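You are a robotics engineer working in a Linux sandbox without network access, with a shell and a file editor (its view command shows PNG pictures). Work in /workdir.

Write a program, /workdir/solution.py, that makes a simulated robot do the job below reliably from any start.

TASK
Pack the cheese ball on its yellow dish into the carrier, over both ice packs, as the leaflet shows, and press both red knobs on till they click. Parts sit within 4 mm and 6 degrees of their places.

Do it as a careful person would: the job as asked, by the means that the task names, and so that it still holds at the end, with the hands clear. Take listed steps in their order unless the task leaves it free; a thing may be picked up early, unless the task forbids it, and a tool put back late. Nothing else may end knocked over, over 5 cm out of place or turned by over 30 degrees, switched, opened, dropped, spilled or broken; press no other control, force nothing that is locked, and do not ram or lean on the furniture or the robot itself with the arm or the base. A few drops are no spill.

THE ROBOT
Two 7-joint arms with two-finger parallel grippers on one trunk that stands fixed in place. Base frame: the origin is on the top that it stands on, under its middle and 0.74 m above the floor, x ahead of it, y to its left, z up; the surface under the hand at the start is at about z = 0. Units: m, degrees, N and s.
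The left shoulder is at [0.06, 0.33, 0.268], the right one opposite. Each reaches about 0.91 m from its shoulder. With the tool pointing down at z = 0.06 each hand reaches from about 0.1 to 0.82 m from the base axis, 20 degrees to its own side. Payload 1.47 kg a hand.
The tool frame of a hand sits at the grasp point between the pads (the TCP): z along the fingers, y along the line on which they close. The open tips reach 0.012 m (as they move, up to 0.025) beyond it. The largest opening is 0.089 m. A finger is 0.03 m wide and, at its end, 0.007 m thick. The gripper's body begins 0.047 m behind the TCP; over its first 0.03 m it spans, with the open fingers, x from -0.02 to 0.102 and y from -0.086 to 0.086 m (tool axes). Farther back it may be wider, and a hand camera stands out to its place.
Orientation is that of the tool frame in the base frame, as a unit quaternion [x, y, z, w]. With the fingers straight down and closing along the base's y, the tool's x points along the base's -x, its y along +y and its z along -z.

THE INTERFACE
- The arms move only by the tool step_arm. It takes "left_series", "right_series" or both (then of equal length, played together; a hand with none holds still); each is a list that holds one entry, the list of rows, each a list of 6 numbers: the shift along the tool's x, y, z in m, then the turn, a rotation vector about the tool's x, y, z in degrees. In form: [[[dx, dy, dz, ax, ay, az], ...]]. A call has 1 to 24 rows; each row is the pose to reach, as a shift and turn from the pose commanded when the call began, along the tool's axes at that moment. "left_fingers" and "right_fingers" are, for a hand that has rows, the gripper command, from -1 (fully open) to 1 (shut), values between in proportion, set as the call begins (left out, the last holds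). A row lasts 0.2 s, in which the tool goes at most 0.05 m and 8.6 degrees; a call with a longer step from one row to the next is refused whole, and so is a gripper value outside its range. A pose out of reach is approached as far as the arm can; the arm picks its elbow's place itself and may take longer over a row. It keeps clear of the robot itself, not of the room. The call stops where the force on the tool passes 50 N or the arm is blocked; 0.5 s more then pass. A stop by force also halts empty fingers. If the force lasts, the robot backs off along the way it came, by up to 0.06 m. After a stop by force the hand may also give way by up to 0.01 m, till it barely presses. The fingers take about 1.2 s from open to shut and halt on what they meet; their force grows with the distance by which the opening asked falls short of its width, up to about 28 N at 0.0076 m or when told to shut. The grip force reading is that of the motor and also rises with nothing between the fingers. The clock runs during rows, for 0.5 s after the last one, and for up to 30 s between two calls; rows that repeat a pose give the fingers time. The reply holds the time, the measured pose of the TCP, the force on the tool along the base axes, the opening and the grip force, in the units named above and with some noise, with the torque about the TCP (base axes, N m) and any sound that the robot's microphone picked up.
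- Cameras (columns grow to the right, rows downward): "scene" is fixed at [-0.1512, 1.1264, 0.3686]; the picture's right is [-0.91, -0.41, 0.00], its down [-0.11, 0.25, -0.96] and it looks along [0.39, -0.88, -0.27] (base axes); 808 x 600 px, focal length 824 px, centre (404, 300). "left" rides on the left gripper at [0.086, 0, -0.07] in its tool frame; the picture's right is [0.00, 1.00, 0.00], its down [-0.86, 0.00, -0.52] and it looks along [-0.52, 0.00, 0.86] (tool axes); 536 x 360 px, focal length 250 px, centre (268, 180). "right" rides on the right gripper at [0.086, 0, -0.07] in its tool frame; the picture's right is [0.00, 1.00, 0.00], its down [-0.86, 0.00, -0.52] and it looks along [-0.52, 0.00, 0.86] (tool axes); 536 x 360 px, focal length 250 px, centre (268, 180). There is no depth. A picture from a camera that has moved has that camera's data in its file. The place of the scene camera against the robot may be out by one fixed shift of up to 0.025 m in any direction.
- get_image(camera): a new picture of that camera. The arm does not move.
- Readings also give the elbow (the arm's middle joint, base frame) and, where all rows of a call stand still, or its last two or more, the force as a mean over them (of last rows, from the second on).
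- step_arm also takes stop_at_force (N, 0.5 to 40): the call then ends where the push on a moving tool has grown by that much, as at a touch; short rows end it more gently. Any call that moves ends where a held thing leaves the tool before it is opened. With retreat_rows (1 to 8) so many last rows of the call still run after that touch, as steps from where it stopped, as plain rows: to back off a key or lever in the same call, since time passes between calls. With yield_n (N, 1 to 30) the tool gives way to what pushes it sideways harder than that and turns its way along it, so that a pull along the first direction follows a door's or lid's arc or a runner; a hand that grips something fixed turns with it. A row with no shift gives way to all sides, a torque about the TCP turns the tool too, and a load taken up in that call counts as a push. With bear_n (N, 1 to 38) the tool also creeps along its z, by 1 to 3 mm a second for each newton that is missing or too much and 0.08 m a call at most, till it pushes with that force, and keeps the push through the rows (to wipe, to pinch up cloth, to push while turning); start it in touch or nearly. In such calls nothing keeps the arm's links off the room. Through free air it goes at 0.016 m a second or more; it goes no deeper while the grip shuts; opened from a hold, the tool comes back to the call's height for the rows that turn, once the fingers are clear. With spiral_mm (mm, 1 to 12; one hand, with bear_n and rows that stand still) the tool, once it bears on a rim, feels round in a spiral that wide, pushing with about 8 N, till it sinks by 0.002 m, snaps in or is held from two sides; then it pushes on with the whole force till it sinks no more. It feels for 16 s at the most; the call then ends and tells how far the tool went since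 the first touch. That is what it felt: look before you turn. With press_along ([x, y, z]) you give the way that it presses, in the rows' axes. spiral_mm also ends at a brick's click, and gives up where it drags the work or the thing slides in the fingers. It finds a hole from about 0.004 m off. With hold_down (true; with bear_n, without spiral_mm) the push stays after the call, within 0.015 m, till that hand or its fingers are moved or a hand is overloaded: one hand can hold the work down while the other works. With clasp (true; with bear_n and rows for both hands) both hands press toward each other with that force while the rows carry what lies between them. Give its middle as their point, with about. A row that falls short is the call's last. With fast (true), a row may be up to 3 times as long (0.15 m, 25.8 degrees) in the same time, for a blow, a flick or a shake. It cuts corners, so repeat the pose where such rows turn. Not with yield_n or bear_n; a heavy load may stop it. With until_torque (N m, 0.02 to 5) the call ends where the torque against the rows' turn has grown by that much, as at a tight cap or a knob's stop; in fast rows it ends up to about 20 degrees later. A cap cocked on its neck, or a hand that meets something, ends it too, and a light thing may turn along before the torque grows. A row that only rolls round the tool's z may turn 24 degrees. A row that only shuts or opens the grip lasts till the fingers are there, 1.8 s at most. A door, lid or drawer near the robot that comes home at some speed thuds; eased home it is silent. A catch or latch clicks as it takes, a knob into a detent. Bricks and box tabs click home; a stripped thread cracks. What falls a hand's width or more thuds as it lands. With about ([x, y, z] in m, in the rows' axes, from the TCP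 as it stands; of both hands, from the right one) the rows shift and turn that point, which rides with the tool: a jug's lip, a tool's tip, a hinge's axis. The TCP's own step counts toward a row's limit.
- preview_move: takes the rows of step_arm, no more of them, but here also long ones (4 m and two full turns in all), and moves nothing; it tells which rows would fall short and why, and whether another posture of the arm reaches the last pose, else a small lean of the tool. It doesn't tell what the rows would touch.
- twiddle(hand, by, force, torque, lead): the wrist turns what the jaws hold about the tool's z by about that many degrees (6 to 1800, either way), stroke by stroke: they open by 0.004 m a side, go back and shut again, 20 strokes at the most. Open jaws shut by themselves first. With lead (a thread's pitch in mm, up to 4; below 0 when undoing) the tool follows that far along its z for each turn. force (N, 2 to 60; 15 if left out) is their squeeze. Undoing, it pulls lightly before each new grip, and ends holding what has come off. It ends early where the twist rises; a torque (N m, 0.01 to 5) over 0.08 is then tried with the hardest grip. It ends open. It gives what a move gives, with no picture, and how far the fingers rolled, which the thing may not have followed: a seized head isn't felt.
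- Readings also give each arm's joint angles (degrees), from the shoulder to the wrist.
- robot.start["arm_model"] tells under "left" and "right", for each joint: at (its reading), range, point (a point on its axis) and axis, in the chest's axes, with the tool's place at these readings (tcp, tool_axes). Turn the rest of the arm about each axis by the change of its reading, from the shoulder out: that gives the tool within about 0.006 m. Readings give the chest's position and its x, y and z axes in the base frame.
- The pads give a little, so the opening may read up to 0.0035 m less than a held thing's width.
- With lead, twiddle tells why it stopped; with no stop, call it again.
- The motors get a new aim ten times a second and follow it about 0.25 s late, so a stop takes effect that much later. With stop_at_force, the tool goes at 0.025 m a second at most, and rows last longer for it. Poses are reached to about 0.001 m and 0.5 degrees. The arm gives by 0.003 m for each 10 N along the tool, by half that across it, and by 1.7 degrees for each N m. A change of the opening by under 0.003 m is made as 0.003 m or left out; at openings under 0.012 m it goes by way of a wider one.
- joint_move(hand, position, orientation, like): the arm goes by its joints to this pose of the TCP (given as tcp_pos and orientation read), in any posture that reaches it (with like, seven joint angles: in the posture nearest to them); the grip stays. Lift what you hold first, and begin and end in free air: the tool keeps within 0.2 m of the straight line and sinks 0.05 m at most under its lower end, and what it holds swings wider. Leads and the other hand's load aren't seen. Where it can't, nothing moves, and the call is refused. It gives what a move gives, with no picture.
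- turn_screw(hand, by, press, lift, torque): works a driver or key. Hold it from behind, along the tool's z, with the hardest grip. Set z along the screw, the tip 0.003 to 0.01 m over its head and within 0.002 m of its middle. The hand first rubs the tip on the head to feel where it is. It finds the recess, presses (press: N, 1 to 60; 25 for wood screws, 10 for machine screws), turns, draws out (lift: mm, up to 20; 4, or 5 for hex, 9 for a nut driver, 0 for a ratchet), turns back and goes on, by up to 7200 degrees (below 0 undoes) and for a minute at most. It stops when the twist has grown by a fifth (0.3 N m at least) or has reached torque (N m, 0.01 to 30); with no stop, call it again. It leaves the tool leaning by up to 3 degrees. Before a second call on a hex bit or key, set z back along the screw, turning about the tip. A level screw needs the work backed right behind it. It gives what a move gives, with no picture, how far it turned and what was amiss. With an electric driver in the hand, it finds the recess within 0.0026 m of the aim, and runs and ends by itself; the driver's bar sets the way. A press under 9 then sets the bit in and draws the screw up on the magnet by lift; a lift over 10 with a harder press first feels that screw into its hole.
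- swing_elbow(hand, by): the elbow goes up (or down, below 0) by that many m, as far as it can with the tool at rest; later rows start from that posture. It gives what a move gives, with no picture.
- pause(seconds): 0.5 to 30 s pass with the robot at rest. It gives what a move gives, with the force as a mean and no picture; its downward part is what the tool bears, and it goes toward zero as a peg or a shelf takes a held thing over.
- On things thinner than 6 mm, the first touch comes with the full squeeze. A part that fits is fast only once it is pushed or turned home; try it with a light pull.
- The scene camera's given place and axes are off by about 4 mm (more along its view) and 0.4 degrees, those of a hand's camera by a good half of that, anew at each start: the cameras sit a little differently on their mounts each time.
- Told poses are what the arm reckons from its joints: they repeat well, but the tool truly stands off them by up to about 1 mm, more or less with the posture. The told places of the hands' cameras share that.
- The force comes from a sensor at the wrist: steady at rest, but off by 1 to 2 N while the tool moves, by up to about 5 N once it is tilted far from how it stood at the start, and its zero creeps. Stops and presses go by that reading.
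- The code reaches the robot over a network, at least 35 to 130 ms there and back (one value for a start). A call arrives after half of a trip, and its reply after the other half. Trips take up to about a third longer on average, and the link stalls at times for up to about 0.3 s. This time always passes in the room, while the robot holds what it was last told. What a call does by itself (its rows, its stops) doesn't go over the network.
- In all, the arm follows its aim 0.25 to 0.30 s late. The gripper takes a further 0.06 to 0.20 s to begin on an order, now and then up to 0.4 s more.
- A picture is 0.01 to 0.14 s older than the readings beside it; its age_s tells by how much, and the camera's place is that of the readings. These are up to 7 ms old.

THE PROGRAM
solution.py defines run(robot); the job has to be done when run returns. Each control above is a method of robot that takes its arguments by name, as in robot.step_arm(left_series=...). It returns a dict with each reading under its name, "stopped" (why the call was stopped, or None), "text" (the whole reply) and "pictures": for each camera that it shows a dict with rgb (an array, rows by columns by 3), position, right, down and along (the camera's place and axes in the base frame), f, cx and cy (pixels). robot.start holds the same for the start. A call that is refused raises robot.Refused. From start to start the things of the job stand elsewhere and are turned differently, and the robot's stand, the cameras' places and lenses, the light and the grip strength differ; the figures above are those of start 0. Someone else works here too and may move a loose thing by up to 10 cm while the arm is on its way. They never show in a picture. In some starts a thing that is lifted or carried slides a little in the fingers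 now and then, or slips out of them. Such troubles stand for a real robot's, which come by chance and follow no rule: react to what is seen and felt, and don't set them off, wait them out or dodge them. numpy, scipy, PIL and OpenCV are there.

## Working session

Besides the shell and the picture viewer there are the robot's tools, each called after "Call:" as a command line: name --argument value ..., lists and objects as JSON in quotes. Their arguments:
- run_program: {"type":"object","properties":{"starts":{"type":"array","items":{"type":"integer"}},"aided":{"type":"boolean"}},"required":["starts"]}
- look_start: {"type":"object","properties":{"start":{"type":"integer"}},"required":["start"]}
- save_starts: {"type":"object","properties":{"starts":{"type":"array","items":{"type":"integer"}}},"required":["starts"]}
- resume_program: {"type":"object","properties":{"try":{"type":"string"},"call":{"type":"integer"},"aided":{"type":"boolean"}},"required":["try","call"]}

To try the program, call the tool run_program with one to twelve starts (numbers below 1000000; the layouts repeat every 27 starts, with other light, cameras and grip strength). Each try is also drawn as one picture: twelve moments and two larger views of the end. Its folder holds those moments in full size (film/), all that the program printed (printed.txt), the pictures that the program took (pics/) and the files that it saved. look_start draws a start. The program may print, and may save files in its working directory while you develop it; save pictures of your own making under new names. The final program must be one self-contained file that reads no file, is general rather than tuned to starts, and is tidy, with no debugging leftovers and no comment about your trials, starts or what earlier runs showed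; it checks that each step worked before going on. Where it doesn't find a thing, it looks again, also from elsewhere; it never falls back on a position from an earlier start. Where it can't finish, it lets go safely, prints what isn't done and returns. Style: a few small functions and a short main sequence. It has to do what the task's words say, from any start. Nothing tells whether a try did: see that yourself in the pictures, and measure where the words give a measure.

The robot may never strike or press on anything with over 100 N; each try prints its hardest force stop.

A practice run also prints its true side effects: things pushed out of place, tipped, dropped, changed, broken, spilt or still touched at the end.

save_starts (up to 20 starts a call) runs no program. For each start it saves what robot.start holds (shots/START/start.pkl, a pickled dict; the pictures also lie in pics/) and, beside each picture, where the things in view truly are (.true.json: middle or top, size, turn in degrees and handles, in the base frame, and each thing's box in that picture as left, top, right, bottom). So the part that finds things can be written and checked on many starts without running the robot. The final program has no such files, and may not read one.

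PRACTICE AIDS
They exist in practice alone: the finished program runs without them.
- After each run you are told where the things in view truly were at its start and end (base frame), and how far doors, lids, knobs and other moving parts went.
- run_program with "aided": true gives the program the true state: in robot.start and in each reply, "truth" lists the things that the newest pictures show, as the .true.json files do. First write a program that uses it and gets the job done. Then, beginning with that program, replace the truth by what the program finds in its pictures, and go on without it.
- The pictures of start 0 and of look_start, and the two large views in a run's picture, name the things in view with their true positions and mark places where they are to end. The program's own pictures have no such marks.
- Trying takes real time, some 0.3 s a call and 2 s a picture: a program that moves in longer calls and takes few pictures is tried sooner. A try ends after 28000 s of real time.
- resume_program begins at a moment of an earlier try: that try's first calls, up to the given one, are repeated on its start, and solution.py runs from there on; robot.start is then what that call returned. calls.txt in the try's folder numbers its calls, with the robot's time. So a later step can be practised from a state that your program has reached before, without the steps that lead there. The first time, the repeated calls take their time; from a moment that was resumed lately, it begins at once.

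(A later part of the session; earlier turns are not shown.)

View /workdir/dev/m.png

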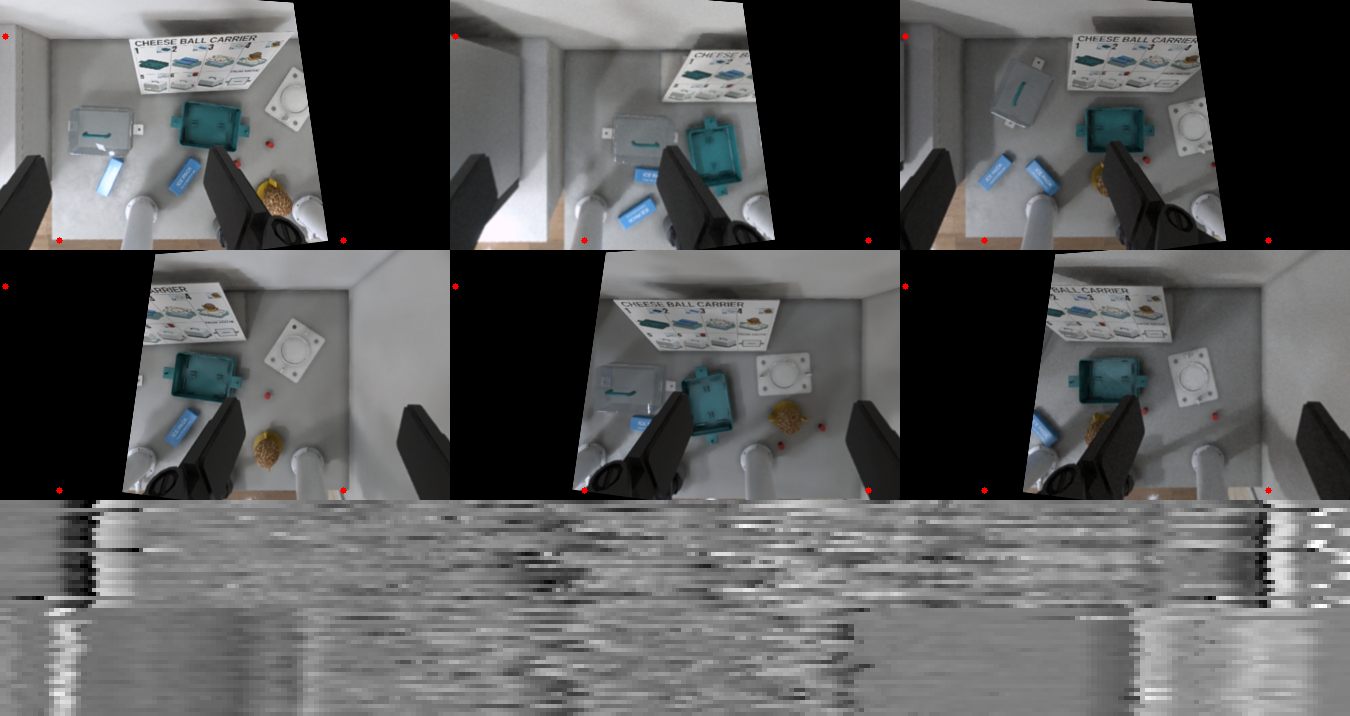

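```bash
cd /workdir; ls; ls src dev; wc -l src/*.py; cat src/a_head.py src/b_arm.py
```

```text
dev
pics
runs
shots
solution.py
src
src_v0
start0
dev:
D.pkl
caps.py
e1.py
e2.py
e3.py
fitdims.py
hook.py
kin.py
lib0.py
m.png
m2.png
m3.png
mk.sh
mont.py
ov.py
rect.py
sh.py
sheet.py
sheet0.png
sheet1.png
sheet2.png
sv
sv.py
t1.py
t2.py
t3.py
t4.py
truth.py

src:
a_head.py
b_arm.py
c_move.py
d_parts.py
e_see.py
   67 src/a_head.py
  146 src/b_arm.py
  153 src/c_move.py
  109 src/d_parts.py
  217 src/e_see.py
  692 total
"""Packs the cheese ball carrier: two ice packs, shelf, dish, dome and two knobs."""
import heapq
import itertools
from dataclasses import dataclass, replace

import cv2
import numpy as np
from scipy.spatial.transform import Rotation


class Trouble(Exception):
    """A step did not work out."""


# ---------------------------------------------------------------- poses

def turn(axis, degrees):
    """Rotation matrices about a coordinate axis, for any array of angles."""
    angle = np.radians(degrees)
    i, j = (axis + 1) % 3, (axis + 2) % 3
    matrix = np.zeros(np.shape(angle) + (3, 3))
    matrix[..., axis, axis] = 1
    matrix[..., i, i] = matrix[..., j, j] = np.cos(angle)
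    matrix[..., j, i] = np.sin(angle)
    matrix[..., i, j] = -np.sin(angle)
    return matrix


def pose(x=0.0, y=0.0, z=0.0, yaw=0.0, pitch=0.0, roll=0.0):
    matrix = np.eye(4)
    matrix[:3, :3] = turn(2, yaw) @ turn(1, pitch) @ turn(0, roll)
    matrix[:3, 3] = x, y, z
    return matrix


def nudge(step):
    """The pose for a shift (m) and a rotation vector (rad)."""
    matrix = pose(*step[:3])
    matrix[:3, :3] = Rotation.from_rotvec(step[3:]).as_matrix()
    return matrix


def carry(frame, points):
    return np.asarray(points, float) @ frame[:3, :3].T + frame[:3, 3]


def raised(frame, height):
    return pose(z=height) @ frame


def yaw_of(frame):
    return np.degrees(np.arctan2(frame[1, 0], frame[0, 0]))


def wrap(degrees, period=360.0):
    return (degrees + period / 2) % period - period / 2


def gap(a, b):
    """Distance (m) and angle (degrees) between two poses."""
    angle = Rotation.from_matrix(a[:3, :3].T @ b[:3, :3]).magnitude()
    return np.linalg.norm(a[:3, 3] - b[:3, 3]), np.degrees(angle)


inv = np.linalg.inv
DOWN = pose(pitch=180)


# ---------------------------------------------------------------- the arm's shape

# The right arm's chain; the left arm is its mirror image.
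LINKS = np.array([[0, 0, 0], [0, 0, 0], [0, 0, 0], [.0525, 0, .293], [-.0775, 0, .3425],
                  [0, 0, 0], [-.076, 0, .247]])
# The joints are kept within these angles, where the arm is not twisted round itself.
LOW = np.array([-130, -75, -110, 23, -85, 2, -175])
HIGH = np.array([140, 90, 110, 181, 85, 170, 175])
PARKED = np.array([80, 8, -80, 50, 0, 128, 0.0])
WIDE_OPEN = .089
# Capsules round the links: joint frame, one end, other end, radius.
HULL = [(0, (0, 0, -.25), (0, 0, 0), .047), (0, (0, 0, 0), (0, .09, 0), .05),
        (1, (0, .09, 0), (0, .085, .11), .048), (1, (0, .085, .11), (0, 0, .12), .048),
        (2, (0, 0, .12), (0, 0, .2), .048), (2, (0, 0, .2), (.0525, 0, .293), .046),
        (2, (.0525, 0, .293), (.0525, -.08, .293), .046),
        (3, (0, -.08, 0), (-.0775, -.07, .08), .042), (3, (-.0775, -.07, .08), (-.0775, 0, .09), .042),
        (3, (-.0775, 0, .09), (-.0775, 0, .19), .042),
        (4, (0, 0, -.15), (0, -.06, -.07), .033), (4, (0, -.06, -.07), (0, -.06, 0), .035),
        (5, (0, -.04, 0), (0, .025, 0), .041), (5, (0, 0, 0), (-.076, 0, 0), .041),
        (5, (-.076, 0, 0), (-.076, 0, .09), .041),
        (6, (0, -.015, -.125), (0, .015, -.125), .039), (6, (0, -.025, -.092), (0, .025, -.092), .03),
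        (6, (.04, 0, -.105), (.086, 0, -.07), .012), (6, (.087, -.004, -.07), (.087, .004, -.07), .019)]


def beads(start, end, radius):
    """A capsule as a row of spheres: x, y, z, radius."""
    count = int(np.ceil(np.linalg.norm(np.subtract(end, start)) / (.8 * radius))) + 1
    return np.linspace([*start, radius], [*end, radius], count)


def tip_reach(opening):
    """How far the fingertips reach beyond the TCP at this opening."""
    return np.sqrt(.055 ** 2 - (opening / 2 - .009) ** 2) - .030


def chain(joints):
    """Origins and axes of the seven joint frames, seen from the shoulder; the last is the tool."""
    place, axes, frames = np.zeros(3), np.eye(3), []
    for j, link in enumerate(LINKS):
        place = place + axes @ link
        axes = axes @ turn(1 if j % 2 else 2, joints[..., j] + 180 * (j == 6))
        frames.append((place, axes))
    return frames


def solve(tool, rolls):
    """Joint angles [roll, branch, 7] for a tool pose seen from the shoulder; NaN if there are none."""
    rolls = np.asarray(rolls, float)
    hand = tool[:3, :3] @ turn(2, -rolls - 180)
    wrist = tool[:3, 3] - hand @ LINKS[6]
    upper, fore = LINKS[3], LINKS[4]
    bend = (np.sum(wrist ** 2, 1) - upper @ upper - fore @ fore) / (
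        2 * np.linalg.norm(upper) * np.linalg.norm(fore))
    found = []
    with np.errstate(invalid="ignore"):
        q4 = np.degrees(np.arccos(bend) + np.arctan(upper[0] / upper[2]) - np.arctan(fore[0] / fore[2]))
        in_fore = turn(1, -q4) @ upper + fore
        in_hand = np.einsum("nij,ni->nj", hand, wrist)
        swing = np.arccos(in_fore[:, 2] / np.hypot(in_hand[:, 0], in_hand[:, 2]))
    for sign in (1, -1):
        q6 = np.degrees(sign * swing - np.arctan2(in_hand[:, 0], in_hand[:, 2]))
        bent = np.einsum("nij,nj->ni", turn(1, q6), in_hand)
        q5 = np.degrees(np.arctan2(0, in_fore[:, 0]) - np.arctan2(bent[:, 1], bent[:, 0]))
        m = hand @ turn(1, -q6) @ turn(2, -q5) @ turn(1, -q4)
        q1, q3 = np.degrees([np.arctan2(m[:, 1, 2], m[:, 0, 2]), np.arctan2(m[:, 2, 1], -m[:, 2, 0])])
        q2 = np.degrees(np.arccos(np.clip(m[:, 2, 2], -1, 1)))
        found += [[q1, q2, q3, q4, q5, q6, rolls], [q1 + 180, -q2, q3 + 180, q4, q5, q6, rolls]]
    joints = wrap(np.transpose(found, (2, 0, 1)))
    joints[~np.all((joints > LOW + 4) & (joints < HIGH - 4), axis=2)] = np.nan
    return joints


def strain(joints):
    """How awkward postures are: twisted, nearly stretched or folded, or close to a joint's end."""
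    room = np.minimum(joints - LOW, HIGH - joints)
    return (np.sum(np.maximum(0, 1 - room / 25) ** 2, -1) + np.maximum(0, 1 - (joints[..., 3] - 23) / 30) ** 2
            + np.sum((joints[..., [0, 2, 4]] / [250, 130, 180]) ** 2, -1))


def box_distance(points, boxes):
    """Distance of each point from the nearest of the boxes (pose, half sizes)."""
    nearest = np.full(points.shape[:-1], np.inf)
    for frame, half in boxes:
        out = np.abs((points - frame[:3, 3]) @ frame[:3, :3]) - half
        inside = np.minimum(out.max(-1), 0)
        nearest = np.minimum(nearest, np.sqrt(np.sum(np.maximum(out, 0) ** 2, -1)) + inside)
    return nearest


def sphere_distance(a, b):
    """Least distance between two sets of spheres [..., n, 4] and [..., m, 4]."""
    pa, pb = a[..., :3], np.swapaxes(b[..., :3], -1, -2)
    square = np.sum(pa ** 2, -1)[..., None] + np.sum(pb ** 2, -2)[..., None, :] - 2 * pa @ pb
    return (np.sqrt(np.maximum(square, 0)) - a[..., 3:] - b[..., None, :, 3]).min((-1, -2))


class Shape:
    """Kinematics and collision spheres of one arm."""

    def __init__(self, side, shoulder):
        self.mirror = np.diag([1.0, 1.0 if side == "right" else -1.0, 1.0, 1.0])
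        self.root = pose(*shoulder) @ self.mirror
        self.hull = [np.vstack([beads(*c[1:]) for c in HULL if c[0] == j]) for j in range(7)]

    def tool(self, joints):
        frame = np.eye(4)
        frame[:3, 3], frame[:3, :3] = chain(joints)[-1]
        return self.root @ frame @ self.mirror

    def postures(self, tool, rolls):
        return solve(inv(self.root) @ tool @ self.mirror, rolls)

    def nearest(self, tool, like):
        """The posture for a tool pose that is closest to a given one, or None."""
        joints = self.postures(tool, like[6] + np.arange(-40, 41, 2)).reshape(-1, 7)
        away = np.linalg.norm(joints - like, axis=1)
        return None if np.isnan(away).all() else joints[np.nanargmin(away)]

    def spheres(self, joints, opening=WIDE_OPEN, load=()):
        """Spheres in the room for each joint frame, and last for the fingers and their load."""
        side, tip = opening / 2, tip_reach(opening)
        knuckles = beads((0, -side - .022, -.067), (0, side + .022, -.067), .02)
        fingers = [beads((x, s * (side + .004), tip - .008), (x, s * (side + .012), -.04), .008)
                   for x in (-.008, .008) for s in (1, -1)]
        local = [*self.hull[:6], np.vstack([self.hull[6], knuckles]),
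                 np.vstack([*fingers, np.reshape(load, (-1, 4))]) @ self.mirror]
        frames = chain(joints)
        groups = []
        for (place, axes), balls in zip(frames + frames[-1:], local):
            centres = carry(self.root, place[..., None, :] + balls[:, :3] @ np.swapaxes(axes, -1, -2))
            radii = np.broadcast_to(balls[:, 3:], centres.shape[:-1] + (1,))
            groups.append(np.concatenate([centres, radii], -1))
        return groups

    def clearance(self, joints, space, opening=WIDE_OPEN, load=()):
        """Least distance of the arm in these postures [n, 7] from itself and its surroundings."""
        groups = self.spheres(joints, opening, load)
        limb, hand = np.concatenate(groups[1:7], 1), groups[7]
        limb_gap = box_distance(limb[..., :3], space["solid"] + space["work"]) - limb[..., 3]
        hand_gap = box_distance(hand[..., :3], space["solid"]) - hand[..., 3]
        return np.min([limb_gap.min(1), hand_gap.min(1),
                       sphere_distance(np.concatenate(groups[1:], 1), space["robot"]),
                       sphere_distance(np.concatenate(groups[4:], 1), np.concatenate(groups[:3], 1)),
                       sphere_distance(np.concatenate(groups[6:], 1), np.concatenate(groups[3:5], 1))], 0)
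```

```bash
cd /workdir; cat src/c_move.py src/d_parts.py
```

```text
# ---------------------------------------------------------------- moving

CRUISE = .175       # the hand and its load cross the table above this height
ROLLS = np.arange(-170, 171, 5.0)


class Arm(Shape):
    """One arm: its latest readings, its plans and its moves."""

    def __init__(self, robot, side):
        chest = robot.start["chest position"]
        super().__init__(side, np.add(chest, robot.start["arm_model"][side]["point"][0]))
        self.robot, self.side = robot, side
        self.mount = np.eye(4)
        self.note(robot.start)

    def note(self, reply):
        def read(name):
            return np.array(reply[f"{self.side}_{name}"], float)
        self.at = pose(*read("tcp_pos"))
        self.at[:3, :3] = Rotation.from_quat(read("orientation")).as_matrix()
        self.joints, self.force = read("joint angles"), read("wrist_force")
        self.opening = float(read("gripper_width"))
        self.reply = reply
        return reply

    def step(self, rows, opening=None, **options):
        options[f"{self.side}_series"] = [np.asarray(rows, float).tolist()]
        if opening is not None:
            options[f"{self.side}_fingers"] = float(np.clip(1 - 2 * opening / WIDE_OPEN, -1, 1))
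        return self.note(self.robot.step_arm(**options))

    def rows_to(self, target, stride):
        way = inv(self.at) @ target
        last = np.r_[way[:3, 3], Rotation.from_matrix(way[:3, :3]).as_rotvec(degrees=True)]
        count = max(np.linalg.norm(last[:3]) / stride, np.linalg.norm(last[3:]) / 5, 1)
        return np.linspace(0, last, min(int(np.ceil(count)), 24) + 1)[1:]

    def glide(self, target, stride=.015, **options):
        """Goes straight to a pose; tells whether it got there without a stop."""
        return not self.step(self.rows_to(target, stride), **options)["stopped"]

    def settle(self, target):
        """Goes straight to a pose and takes out what error is left."""
        for _ in range(3):
            if not self.glide(target):
                raise Trouble(f"the {self.side} hand was stopped on its way")
            shift, angle = gap(self.at, target)
            if shift < .0004 and angle < .2:
                break

    def set_fingers(self, opening):
        self.step(np.zeros((2, 6)), opening)
        return self.opening

    def top_of(self, tool, load=()):
        """The pose above this one from which the hand can cross the table."""
        balls = np.vstack([[0, 0, .02, .015], np.reshape(load, (-1, 4))])
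        top = raised(tool, max(0, CRUISE - np.min(carry(tool, balls[:, :3])[:, 2] - balls[:, 3])))
        out = carry(top, (0, 0, -.247)) - self.root[:3, 3]
        reach = np.hypot(*out[:2])
        limit = .076 + np.sqrt(max(.625 ** 2 - out[2] ** 2, 0))
        top[:2, 3] -= out[:2] / reach * max(0, reach - limit)
        return top

    def station(self, tools, space, opening=WIDE_OPEN, load=()):
        """The best run of postures through poses that lie one above the other: (cost, postures)."""
        runs = [self.postures(tools[0], ROLLS)]
        for tool in tools[1:]:
            options = self.postures(tool, ROLLS)
            jump = np.nan_to_num(np.abs(options[:, None] - runs[-1][:, :, None]).max(-1), nan=999)
            chosen = np.take_along_axis(options, jump.argmin(-1)[..., None], 1)
            runs.append(np.where(jump.min(-1)[..., None] < 50, chosen, np.nan))
        runs = np.stack(runs, 2).reshape(-1, len(tools), 7)
        runs = runs[~np.isnan(runs).any((1, 2))]
        if not len(runs):
            return np.inf, None
        runs = runs[np.argsort(strain(runs).max(1))[:40]]
        clear = self.clearance(runs.reshape(-1, 7), space, opening, load).reshape(len(runs), -1).min(1)
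        cost = np.where(clear > .003, strain(runs).max(1) + 3 * np.maximum(0, 1 - clear / .035) ** 2, np.inf)
        return cost.min(), runs[cost.argmin()]

    def passable(self, a, b, space, load, margin):
        line = np.linspace(a, b, int(np.abs(b - a).max() / 3) + 2)
        if len(load) and chain(line)[-1][1][:, 2, 2].max() > np.cos(np.radians(145)):
            return False
        return self.clearance(line, space, self.opening, load).min() > margin

    def route(self, start, goal, space, load):
        """Postures that lead from one high posture to another, by way of random ones where needed."""
        space = dict(space, solid=space["solid"] + [(pose(z=-1), np.array([9, 9, 1 + CRUISE - .045]))])
        margin = min(.02, self.clearance(np.array([start, goal]), space, self.opening, load).min() - .004)
        dice, nodes, verdicts = np.random.default_rng(0), [start, goal], {}
        for _ in range(8):
            path = self.search(nodes, verdicts, lambda a, b: self.passable(a, b, space, load, margin))
            if path:
                return path
            for _ in range(25):
                like = start + dice.uniform() * (goal - start) + dice.normal(0, 15, 7)
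                tool = self.tool(like)
                height = np.clip(tool[2, 3] + dice.uniform(0, .1), .25, .6)
                node = self.nearest(pose(*tool[:2, 3], height, yaw_of(tool) + 180) @ DOWN, like)
                if node is not None and self.clearance(node[None], space, self.opening, load)[0] > margin:
                    nodes.append(node)
        raise Trouble(f"no free way for the {self.side} arm")

    @staticmethod
    def search(nodes, verdicts, passable):
        """The shortest chain of nodes from the first to the second; links are tested only when needed."""
        def length(i, j):
            return np.linalg.norm(nodes[i] - nodes[j])
        queue, done = [(0.0, 0.0, [0])], set()
        while queue:
            _, cost, path = heapq.heappop(queue)
            link, last = tuple(path[-2:]), path[-1]
            if last in done:
                continue
            if len(link) == 2 and link not in verdicts:
                verdicts[link] = passable(nodes[link[0]], nodes[last])
            if not verdicts.get(link, True):
                continue
            if last == 1:
                return [nodes[i] for i in path]
            done.add(last)
            for other in set(range(len(nodes))) - done:
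                total = cost + length(last, other) + 20
                heapq.heappush(queue, (total + length(other, 1), total, path + [other]))
        return None

    def swing(self, goal):
        """Goes to a posture by the joints, in pieces short enough to keep to the planned line."""
        start = self.joints
        if np.abs(goal - start).max() < .3:
            return
        for joints in np.linspace(start, goal, int(np.max(np.abs(goal - start) / ([60] * 6 + [120]))) + 2)[1:]:
            tool = self.tool(joints)
            try:
                reply = self.robot.joint_move(hand=self.side, position=tool[:3, 3].tolist(), like=joints.tolist(),
                                              orientation=Rotation.from_matrix(tool[:3, :3]).as_quat().tolist())
            except self.robot.Refused as refusal:
                raise Trouble(f"the {self.side} arm refused a move: {refusal}") from None
            if self.note(reply)["stopped"]:
                raise Trouble(f"the {self.side} arm was stopped: {reply['stopped']}")

    def travel(self, postures, space, load=()):
        """Rises, crosses the table to the first of these postures and goes on through the others."""
        top = self.nearest(self.top_of(self.at, load), self.joints)
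        if top is None:
            raise Trouble(f"the {self.side} arm cannot rise")
        for joints in self.route(top, postures[0], space, load) + list(postures[1:]):
            self.swing(joints)



# ---------------------------------------------------------------- the parts

def ring(radius, z, x=0.0, y=0.0, count=24):
    angle = np.linspace(0, 2 * np.pi, count, endpoint=False)
    return np.c_[x + radius * np.cos(angle), y + radius * np.sin(angle), np.full(count, z)]


def slab(half_x, half_y, corner, *heights):
    """Level rectangles with rounded corners, one at each height."""
    return np.vstack([ring(corner, z, sx * (half_x - corner), sy * (half_y - corner), 20)
                      for z in heights for sx in (1, -1) for sy in (1, -1)])


def orb(radius, x, z):
    return np.vstack([ring(radius * np.cos(a), z + radius * np.sin(a), x, count=20)
                      for a in np.linspace(-1.4, 1.4, 11)])


def block(xs, ys, zs):
    return np.array(list(itertools.product(xs, ys, zs)), float)


def piece(colour, *corners):
    return [(colour, np.vstack(corners))]


def pair(colour, *corners):
    """A piece and its twin half a turn away."""
    return [(colour, np.vstack(corners) * (s, s, 1)) for s in (1, -1)]


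def box(xs, ys, zs):
    """A box between these bounds as (pose, half sizes)."""
    low, high = np.transpose([xs, ys, zs])
    return pose(*(low + high) / 2), (high - low) / 2


def upright(half_x, half_y, top, bottom=0.0):
    return box((-half_x, half_x), (-half_y, half_y), (bottom, top))


@dataclass(eq=False)
class Kind:
    """What a part is like. Its frame lies under its middle, with x along its length."""
    name: str
    pieces: list            # convex pieces whose outlines can be seen: (colour, corners)
    level: float            # height at which the outline of its first piece is looked for
    boxes: list             # what to keep clear of
    count: int = 1
    clarity: float = .5     # the least share of its outline that has to show
    pinches: tuple = ()     # places for the fingertips: (x, height)
    leans: tuple = (0, -10, 10, -20, 20, -30, 30, 40)       # of the hand, about the line on which it closes
    width: float = 0.0      # between the fingers
    ajar: float = 0.0       # the opening with which it is approached
    lift: float = .06       # how far it goes straight up or down
    period: int = 180       # the turn after which it looks the same


def base_pieces(colour):
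    return (piece(colour, slab(.110, .085, .014, .0405, .0057), slab(.106, .080, .010, 0))
            + pair(colour, block((.108, .1487), (-.0217, .0217), (.035, .0405)))
            + pair("teal", ring(.0042, .044, .133), ring(.0042, .0587, .133), ring(.002, .061, .133)))


BASE = Kind("base", base_pieces("teal"), .03,
            [upright(.110, .085, .041), upright(.149, .022, .041, .034), upright(.138, .005, .061, .04)])
BASE_UNDER_DOME = replace(BASE, pieces=base_pieces("misty"))
PACK = Kind("ice pack", piece("blue", slab(.0748, .0262, .0054, .0022, .019), slab(.0726, .024, .003, 0, .0212)),
            .012, [upright(.075, .0265, .022)],
            count=2, clarity=.45, pinches=((0, .009), (-.015, .009), (.015, .009)), width=.053, ajar=.075)
SHELF = Kind("shelf", piece("white", slab(.1047, .0796, .010, .004))
             + pair("hole", ring(.0086, .004, .078, .052)) + pair("hole", ring(.0086, .004, .078, -.052))
             + pair("cover", block((.08, .1), (-.003, .003), (.004, .036))),
             .004, [upright(.105, .080, .012), upright(.100, .003, .036)],
             clarity=.7, pinches=((-.087, .012),), width=.006, ajar=.035)
DISH = Kind("dish", piece("yellow", ring(.0568, .0117, count=48), ring(.0568, .0139, count=48))
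            + pair("yellow", *[block([x], (-.0027, .0027), [z]) for x, z in
                               ((.0555, .051), (.0733, .051), (.0728, .024), (.051, .008))])
            + piece("cover", orb(.044, 0, .051)),
            .02, [upright(.057, .040, .014), upright(.040, .057, .014), upright(.038, .038, .095),
                  upright(.074, .003, .051)],
            pinches=((-.0645, .028),), leans=(0, -10, -20, -30), width=.006, ajar=.035)
DOME = Kind("dome", piece("teal", orb(.006, -.032, .1274), orb(.006, .032, .1274))
            + pair("teal", orb(.006, .032, .1274), orb(.006, .040, .119))
            + pair("teal", orb(.006, .040, .119), ring(.006, .100, .040))
            + pair("white", block((.110, .149), (-.0203, .0203), [.004])) + pair("hole", ring(.0051, .004, .133))
            + piece("clear", slab(.110, .085, .014, 0), slab(.104, .079, .012, .098)),
            .122, [upright(.104, .080, .100), upright(.110, .085, .030), upright(.149, .020, .005),
                   upright(.046, .006, .137)],
            pinches=((0, .116),), width=.013, ajar=.045, lift=.11)
KNOB = Kind("knob", piece("red", ring(.0117, .0178), ring(.0117, .0208), ring(.0105, .022))
            + piece("red", ring(.0102, 0), ring(.0102, .018)),
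            .012, [upright(.012, .012, .022)],
            count=2, pinches=((0, .007),), width=.024, ajar=.05, period=20)
LEAFLET = Kind("leaflet", piece("white", block([0], (-.21, .21), [0]), block([.151], (-.21, .21), [.265])),
               0.0, [(pose(.0755, 0, .133, pitch=29.7), np.array([.004, .215, .155]))], clarity=.65, period=360)


@dataclass(eq=False)
class Part:
    """A part and its pose: in the room, or in the tool's frame while it is held."""
    kind: Kind
    frame: np.ndarray
    held: bool = False

    def boxes(self):
        return [(self.frame @ frame, half) for frame, half in self.kind.boxes]
```

```bash
cd /workdir; cat src/e_see.py
```

```text
# ---------------------------------------------------------------- seeing

# For each colour: the mix of R, G and B that shows its edges, its hue and how far that may be off.
COLOURS = {"teal": ((-1, .5, .5), 186, 11), "blue": ((-1, 0, 1), 209, 11),
           "red": ((1, -.5, -.5), 3, 10), "yellow": ((.5, .5, -1), 44, 7)}
# Faint tints, which have no hue to go by: the dome's clear wall, and teal that is seen through it.
TINTS = {"clear": (-1, 0, 1), "misty": (-1, .5, .5)}
# How far a pose may be expected to be off: shifts in m, then turns in rad.
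CAMERA_SPREAD = np.array([.002, .002, .002, .004, .004, .004])
ON_TABLE = np.array([.03, .03, .0003, .001, .001, .3])
TABLE_WIDTH = 1.16
CELL = .004
GRID = np.moveaxis(np.mgrid[-.1:.9:CELL, -.9:.9:CELL, 0:1], 0, -1)[:, :, 0]


def finger_blocks(opening):
    side, tip = opening / 2, tip_reach(opening)
    finger = [*block((-.0165, .0165), (side - .002, side + .010), [tip + .002]),
              *block((-.0165, .0165), (side - .002, side + .016), [tip - .055])]
    knuckle = block((-.021, .021), (side - .008, side + .04), (tip - .048, -.065))
    return [np.array(corners) * (1, s, 1) for corners in (finger, knuckle) for s in (1, -1)]


def sample(image, pixels, border=0):
    x, y = np.float32(pixels[..., 0]), np.float32(pixels[..., 1])
    return cv2.remap(image, x, y, cv2.INTER_LINEAR, borderValue=border)


class View:
    """A white-balanced picture with its camera, and the fingers that hide part of it."""

    def __init__(self, picture, arm):
        rgb = picture["rgb"].astype(np.float32) + 1
        _, saturation, value = cv2.split(cv2.cvtColor(rgb / 256, cv2.COLOR_RGB2HSV))
        grey = rgb[(saturation < .3) & (value > .25)]
        if len(grey):
            rgb /= np.median(grey / grey.mean(1, keepdims=True), 0)
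        self.rgb, self.side, self.tool, self.layers = cv2.GaussianBlur(rgb, (0, 0), .7), arm.side, arm.at, {}
        self.focal, self.centre = picture["f"], np.array([picture["cx"], picture["cy"]]) - .5
        self.camera = pose(*picture["position"])
        axes = np.transpose([picture["right"], picture["down"], picture["along"]])
        self.camera[:3, :3] = Rotation.from_matrix(axes).as_matrix()
        self.hidden = np.zeros(rgb.shape[:2], np.uint8)
        self.hide(finger_blocks(arm.opening), arm.at)

    def pixels(self, points):
        """Pixels of points that are given in the camera's frame."""
        return self.centre + self.focal * points[..., :2] / np.maximum(points[..., 2:], .005)

    def hide(self, blocks, frame):
        for corners in blocks:
            hull = cv2.convexHull(self.pixels(carry(inv(self.camera) @ frame, corners)).astype(np.int32))
            cv2.fillConvexPoly(self.hidden, hull, 1)
            cv2.polylines(self.hidden, [hull], True, 1, 5)

    def layer(self, colour):
        """A picture that is high on this colour, and the mask of the pixels that have it."""
        if colour not in self.layers:
            if colour in COLOURS:
                mix, wanted, slack = COLOURS[colour]
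                hue, saturation, value = cv2.split(cv2.cvtColor(self.rgb / 256, cv2.COLOR_RGB2HSV))
                mask = (np.abs(wrap(hue - wanted)) < slack) & (saturation > .3) & (value > .06)
                self.layers[colour] = self.rgb @ np.float32(mix) / 150, mask.astype(np.float32)
            elif colour in TINTS:
                self.layers[colour] = cv2.GaussianBlur(self.rgb @ np.float32(TINTS[colour]), (0, 0), 1.2) / 30, None
            else:
                self.layers[colour] = np.log(self.rgb[..., :2].sum(2) + 20) * (-1 if colour == "hole" else 1), None
        return self.layers[colour]

    def slopes_on(self, colour, height):
        """A colour's gradient over a level plane, with all clear edges made equally strong."""
        image, mask = self.layer(colour)
        spots = self.pixels(carry(inv(self.camera), GRID + (0, 0, height)))
        flat = sample(image if mask is None else mask, spots, np.nan)
        flat[sample(self.hidden, spots, 1) > 0] = np.nan
        slopes = np.nan_to_num(np.gradient(flat))
        return slopes / (np.hypot(*slopes) + (.04 if mask is None else .2))


def outline(view, pieces):
    """Visible points on the outlines of pieces in the camera's frame: (colour, points, pixels, normals)."""
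    hulls = []
    for colour, corners in pieces:
        spots = view.pixels(corners)
        order = cv2.convexHull(spots.astype(np.float32), returnPoints=False).ravel()
        sides = np.roll(spots[order], -1, 0) - spots[order]
        lengths = np.linalg.norm(sides, axis=1) + 1e-9
        normals = np.c_[sides[:, 1], -sides[:, 0]] / lengths[:, None]
        if corners[:, 2].min() > .02 and len(order) > 2:
            hulls.append((colour, corners[order], np.sum(spots[order] * normals, 1), lengths, normals))
    for hull in hulls:
        colour, corners, _, lengths, normals = hull
        along = np.interp(np.arange(1, lengths.sum(), 2.5), np.r_[0, lengths.cumsum()], np.arange(len(lengths) + 1))
        side, share = along.astype(int), (along % 1)[:, None]
        points = corners[side] * (1 - share) + np.roll(corners, -1, 0)[side] * share
        spots, normals = view.pixels(points), normals[side]
        seen = np.all((spots > 3) & (spots < np.array(view.hidden.shape[::-1]) - 4), 1) & (colour != "cover")
        seen[seen] = view.hidden[spots[seen, 1].astype(int), spots[seen, 0].astype(int)] == 0
        for other in hulls:
            if other is not hull and other[0] in (colour, "cover"):
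                outside = ((spots + 2 * normals) @ other[4].T - other[2]).max(1)
                seen &= outside > (3 if other[0] == "cover" else 0)
        if seen.any():
            yield colour, points[seen], spots[seen], normals[seen]


def edge_offsets(view, colour, spots, normals, reach):
    """How far along each normal the colour ends, in pixels; NaN where it shows no edge."""
    steps = np.arange(-reach - 3, reach + 4)
    lines = spots[:, None] + steps[:, None] * normals[:, None]
    image, mask = view.layer(colour)
    profile = sample(image, lines, np.nan)
    fall = np.nan_to_num(profile[:, 1:-3] - profile[:, 3:-1])
    merit = fall * np.exp(-.5 * (steps[2:-2] / reach) ** 2) * (sample(view.hidden, lines, 1)[:, 2:-2] == 0)
    if mask is not None:
        share = sample(mask, lines)
        merit *= share[:, :-4] - share[:, 4:] > .4
    best = merit[:, 1:-1].argmax(1) + 1
    before, peak, after, chosen = (a[np.arange(len(spots)), best + k]
                                   for a, k in ((fall, -1), (fall, 0), (fall, 1), (merit, 0)))
    fine = np.clip((after - before) / np.maximum(4 * peak - 2 * before - 2 * after, 1e-6), -1, 1)
    return np.where((chosen > 0) & (peak > .035), steps[2:-2][best] + fine, np.nan)


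def edge_equations(view, error, part, change, screens, reach):
    """For points on a part's outline: how far their edges lie off, and how they move with camera and part."""
    room = inv(view.camera @ nudge(error))
    pivot = room @ (view.tool if part.held else part.frame) @ nudge(change)
    placed = pivot @ part.frame if part.held else pivot
    pieces = [(colour, carry(placed, corners)) for colour, corners in part.kind.pieces]
    for screen in screens:
        placed = room @ (view.tool @ screen.frame if screen.held else screen.frame)
        pieces += [("cover", carry(placed, corners)) for colour, corners in screen.kind.pieces if colour != "clear"]
    for colour, points, spots, normals in outline(view, pieces):
        pull = view.focal / points[:, 2:] * np.c_[normals, -np.sum(normals * points[:, :2], 1) / points[:, 2]]
        yield (edge_offsets(view, colour, spots, normals, reach), -np.c_[pull, np.cross(points, pull)],
               np.c_[pull @ pivot[:3, :3], np.cross(points - pivot[:3, 3], pull) @ pivot[:3, :3]])


def fit(views, spreads, screens=(), reaches=(10, 6, 3, 2)):
    """Moves parts (the keys of spreads) till their outlines lie on the edges in the views.

    The errors of the cameras' places are found along with them. Screens are parts that may hide
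    the others, foremost first. Returns for each part the share of its outline that lies on an edge.
    """
    slots = {key: slice(6 * i, 6 * i + 6) for i, key in enumerate([*spreads, "left", "right"])}
    spread = np.concatenate([*spreads.values(), CAMERA_SPREAD, CAMERA_SPREAD])
    values = np.zeros(len(spread))
    for reach in reaches:
        misses, slopes, owners = [np.zeros(0)], [np.zeros((0, len(values)))], []
        for part, view in itertools.product(spreads, views):
            before = list(itertools.takewhile(lambda screen: screen is not part, screens))
            for miss, by_camera, by_part in edge_equations(view, values[slots[view.side]], part,
                                                           values[slots[part]], before, reach):
                misses.append(miss)
                slopes.append(np.zeros((len(miss), len(values))))
                slopes[-1][:, slots[part]], slopes[-1][:, slots[view.side]] = by_part, by_camera
                owners += [part] * len(miss)
        misses, slopes = np.nan_to_num(np.concatenate(misses), nan=1e4), np.vstack(slopes)
        step = np.zeros(len(values))
        for scale in np.geomspace(reach, max(reach / 5, .6), 5):
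            weights = .2 / (1 + ((misses - slopes @ step) / scale) ** 2) ** 2
            step = np.linalg.solve(slopes.T @ (slopes * weights[:, None]) + np.diag(spread ** -2),
                                   slopes.T @ (weights * misses) - values / spread ** 2)
        values = values + step
    shares = {}
    for part in spreads:
        change = nudge(values[slots[part]])
        part.frame = change @ part.frame if part.held else part.frame @ change
        hits = np.abs(misses - slopes @ step)[[owner is part for owner in owners]] < 1.3
        shares[part] = hits.sum() / max(len(hits), 12 if part.kind is KNOB else 50)
    return shares


def guesses(views, kind, count):
    """Poses on the table at which the footprint of a part matches the views best."""
    colour = kind.pieces[0][0]
    field = sum(view.slopes_on(colour, kind.level) for view in views)
    bulge = cv2.GaussianBlur(-np.gradient(field[0], axis=0) - np.gradient(field[1], axis=1), (0, 0), 1)
    yaws = {20: [0], 180: range(0, 180, 5), 360: range(-12, 13, 3)}[kind.period]
    half = int(max(np.linalg.norm(corners[:, :2], axis=1).max() for _, corners in kind.pieces) / CELL) + 2
    scores = []
    for yaw in yaws:
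        stamp = np.zeros((2 * half + 1,) * 2, np.float32)
        for corners in (corners for name, corners in kind.pieces if name == colour):
            spots = (carry(pose(yaw=yaw), corners)[:, 1::-1] / CELL + half) * 16
            cv2.fillConvexPoly(stamp, cv2.convexHull(spots.astype(np.int32)), 1, shift=4)
        scores.append(cv2.filter2D(bulge, -1, stamp, borderType=cv2.BORDER_CONSTANT))
    best, turned = np.max(scores, 0), np.argmax(scores, 0)
    peaks = np.argwhere((best == cv2.dilate(best, np.ones((9, 9)))) & (best > 1))
    return [pose(*GRID[i, j, :2], yaw=yaws[turned[i, j]])
            for i, j in sorted(peaks, key=lambda peak: -best[tuple(peak)])[:count]]


def detect(views, kind, count, allowed=lambda frame: True):
    """Up to so many parts of this kind that show on the table, the clearest first."""
    shares = {}
    for frame in guesses(views, kind, 6):
        shares.update(fit(views, {Part(kind, frame): ON_TABLE}))
    found, apart = [], .02 if kind is KNOB else .045
    for part in sorted(shares, key=shares.get, reverse=True):
        if (shares[part] > kind.clarity and allowed(part.frame)
                and all(gap(part.frame, other.frame)[0] > apart for other in found)):
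            found.append(part)
    return found[:count]


def table_edges(views):
    """Where the table top ends: its far edge, and its right and left edges."""
    slopes = np.array([view.slopes_on("white", 0) for view in views])
    xs, ys, width = GRID[:, 0, 0], GRID[0, :, 1], round(TABLE_WIDTH / CELL)
    lines = np.convolve(np.abs(slopes[:, 1, (xs > .1) & (xs < .7)].mean(1)).sum(0), [1, 2, 1], "same")
    right = np.argmax((lines[:-width] * lines[width:]) * (ys[:-width] < -.42) * (ys[width:] > .35))
    lines = np.convolve(np.abs(slopes[:, 0, :, right:right + width].mean(2)).sum(0), [1, 2, 1], "same")
    return xs[np.argmax(lines * (xs > .6))], ys[right], ys[right + width]
```

```bash
cd /workdir; cat dev/mk.sh dev/hook.py; echo ------; cat dev/sv.py; echo ------; cat dev/t4.py; echo -----; cat dev/sh.py
```

```text
#!/bin/bash
cd /workdir; cat src/a_head.py src/b_arm.py src/c_move.py src/d_parts.py src/e_see.py dev/hook.py "$1" > solution.py

# ---- dev hooks
import pickle as _pk
_LOG=open('log.txt','w')
def log(*a):
    print(*a,file=_LOG); _LOG.flush()
np.set_printoptions(precision=4,suppress=True,linewidth=200)
class Spy:
    def __init__(s,robot): s._r=robot; s.start=robot.start; s.Refused=robot.Refused; s.n=0; s.shots=[]; s.last=robot.start; s.truth={}
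    def __getattr__(s,name):
        f=getattr(s._r,name)
        def g(**k):
            s.n+=1
            try: r=f(**k)
            except s.Refused as e:
                log(s.n,name,'REFUSED',e,{a:b for a,b in k.items() if 'series' not in a}); raise
            side=k.get('hand') or k.get('camera') or ('left' if 'left_series' in k else 'right')
            if name=='preview_move': log(s.n,name,r['text'][:400]); return r
            if name=='get_image' or side not in('left','right'):
                log(s.n,name,side,'shot',len(s.shots))
                s.shots.append(dict(n=s.n,side=side,pic=dict(r['pictures'][side]),truth=r.get('truth'),rd={a:b for a,b in s.last.items() if a not in('pictures','text','truth','arm_model')}))
                return r
            s.last=r
            extra=[l for l in r['text'].split('\n') if not l.startswith(('left_','right_','clock','chest','left joints','right joints','head pan','truth'))]
            dq=np.abs(np.array(k['like'])-r[side+'_joint angles']).max().round(1) if 'like' in k else ''
            log(s.n,f"{r['clock']:.1f}",name[:4],side[0],r[side+'_tcp_pos'],*(('q',np.round(r[side+'_joint angles']).astype(int).tolist(),dq) if 'like' in k else ()),'F',r[side+'_wrist_force'],*(('M',r[side+'_wrist_torque'],'w',r[side+'_gripper_width'],r[side+'_finger_force']) if 'like' not in k else ()),{a:(round(b,3) if isinstance(b,float) else b) for a,b in k.items() if a not in('left_series','right_series','hand','position','orientation','like')} or '',extra or '')
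            return r
        return g
    def dump(s): _pk.dump(s.shots,open('shots.pkl','wb'))
------
import sys,pickle,json,numpy as np,cv2
sys.path.insert(0,'dev'); from truth import KIND
from rect import tile
def src(*names): 
    import glob
    return ''.join(open(f).read() for f in sorted(glob.glob('src/*.py')) if not names or f[4] in names)
exec(src(*'abcdef'))
np.set_printoptions(precision=3,suppress=True,linewidth=200)
class FA:
    def __init__(s,rd,side):
        s.side=side; s.mount=np.eye(4); Arm.note(s,rd)
def mkview(sh): return View(sh['pic'],FA(sh['rd'],sh['side']))
def survey(s):
    S=pickle.load(open(f'dev/sv/{s}.pkl','rb')); th={}
    for t in [t for sh in S for t in sh['truth']]+[t for c in('scene','left','right') for t in json.load(open(f'shots/{s}/pics/000_{c}.true.json'))['things']]:
        if t['name'] in KIND: th[(t['name'],tuple(t['centre']))]=t
    return [mkview(sh) for sh in S],[(KIND[t['name']],t['centre'][0],t['centre'][1],t['yaw']) for t in th.values()]
def draw(view,parts,sc=1.5,crop=None,gain=1.2):
    im=cv2.resize(np.clip(view.rgb[...,::-1]*gain,0,255).astype(np.uint8),None,fx=sc,fy=sc,interpolation=cv2.INTER_CUBIC)
    for p in parts:
        for col,pts,sp,n in outline(view,[(c,carry(inv(view.camera)@(view.tool@p.frame if p.held else p.frame),k)) for c,k in p.kind.pieces]):
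            o=edge_offsets(view,col,sp,n,3)
            for q,e in zip(sp,o): cv2.circle(im,tuple(np.round((q+.5)*sc-.5).astype(int).tolist()),0,(0,255,0) if abs(e)<1.2 else (0,255,255) if abs(e)<9 else (0,0,255),-1 if sc<1.5 else 2)
    if crop is not None:
        p=parts[0]; c=view.pixels(carry(inv(view.camera)@(view.tool@p.frame if p.held else p.frame),(0,0,.01)))*sc
        im=cv2.getRectSubPix(im,crop,tuple(c.tolist()))
    return im
K={'base':BASE,'pack':PACK,'shelf':SHELF,'dish':DISH,'dome':DOME,'knob':KNOB,'leaflet':LEAFLET}
def truthparts(th): return [Part(K[k],pose(x,y,0,yaw+90)@pose(-.096) if k=='leaflet' else pose(x,y,0,yaw)) for k,x,y,yaw in th]
------
exec(open('dev/sv.py').read())
import time
res={k:dict(true=[],false=[],err=[],rank=[],miss=[]) for k in (LEAFLET,BASE,PACK,DISH,DOME,KNOB,SHELF)}
t0=time.time(); E=[]
for s in range(27):
    V,th=survey(s); T=truthparts(th); y0=round((T[[p.kind for p in T].index(LEAFLET)].frame[1,3]+.004)*10)/10-.004
    for kind,R in res.items():
        tr=[p for p in T if p.kind is kind]; hit={}
        for r,g in enumerate(guesses(V,kind,6)):
            p=Part(kind,g); sh=fit(V,{p:ON_TABLE})[p]
            e=[(gap(p.frame,t.frame)[0],0 if kind is KNOB else abs(wrap(yaw_of(p.frame)-yaw_of(t.frame),180))) for t in tr]; i=int(np.argmin([a[0] for a in e]))
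            if e[i][0]<.015 and e[i][1]<8:
                if i not in hit: hit[i]=p; R['true'].append((round(sh,2),s)); R['err'].append(e[i]); R['rank'].append(r)
            else: R['false'].append((round(sh,2),s,round(e[i][0],3),round(e[i][1])))
        R['miss']+=[s for i in range(len(tr)) if i not in hit]
        if kind in(LEAFLET,BASE) and hit:
            for v in V: v.hide([c for _,c in kind.pieces],hit[0].frame)
        if kind is LEAFLET: E.append(np.array(table_edges(V))-(0,y0,y0))
f=lambda L:[tuple(float(x) for x in a) for a in L]
for k,r in res.items():
    if r['true']: print(k.name,'miss',r['miss'],'rank',np.bincount(r['rank']),'maxerr',np.max(r['err'],0)*[1000,1],'\n  worst true',f(sorted(r['true'])[:4]),'\n  best false',f(sorted(r['false'])[-4:]))
print(np.array(E).T); print(time.time()-t0)
-----
import sys,pickle,cv2,numpy as np
from rect import tile
S=pickle.load(open(sys.argv[1]+'/shots.pkl','rb')); ims=[]
for i in map(int,sys.argv[3:]):
    im=S[i]['pic']['rgb'][:,:,::-1].copy(); cv2.putText(im,str(i),(5,20),0,.6,(0,0,255),2); ims.append(im)
tile(ims,int(sys.argv[2]))
```

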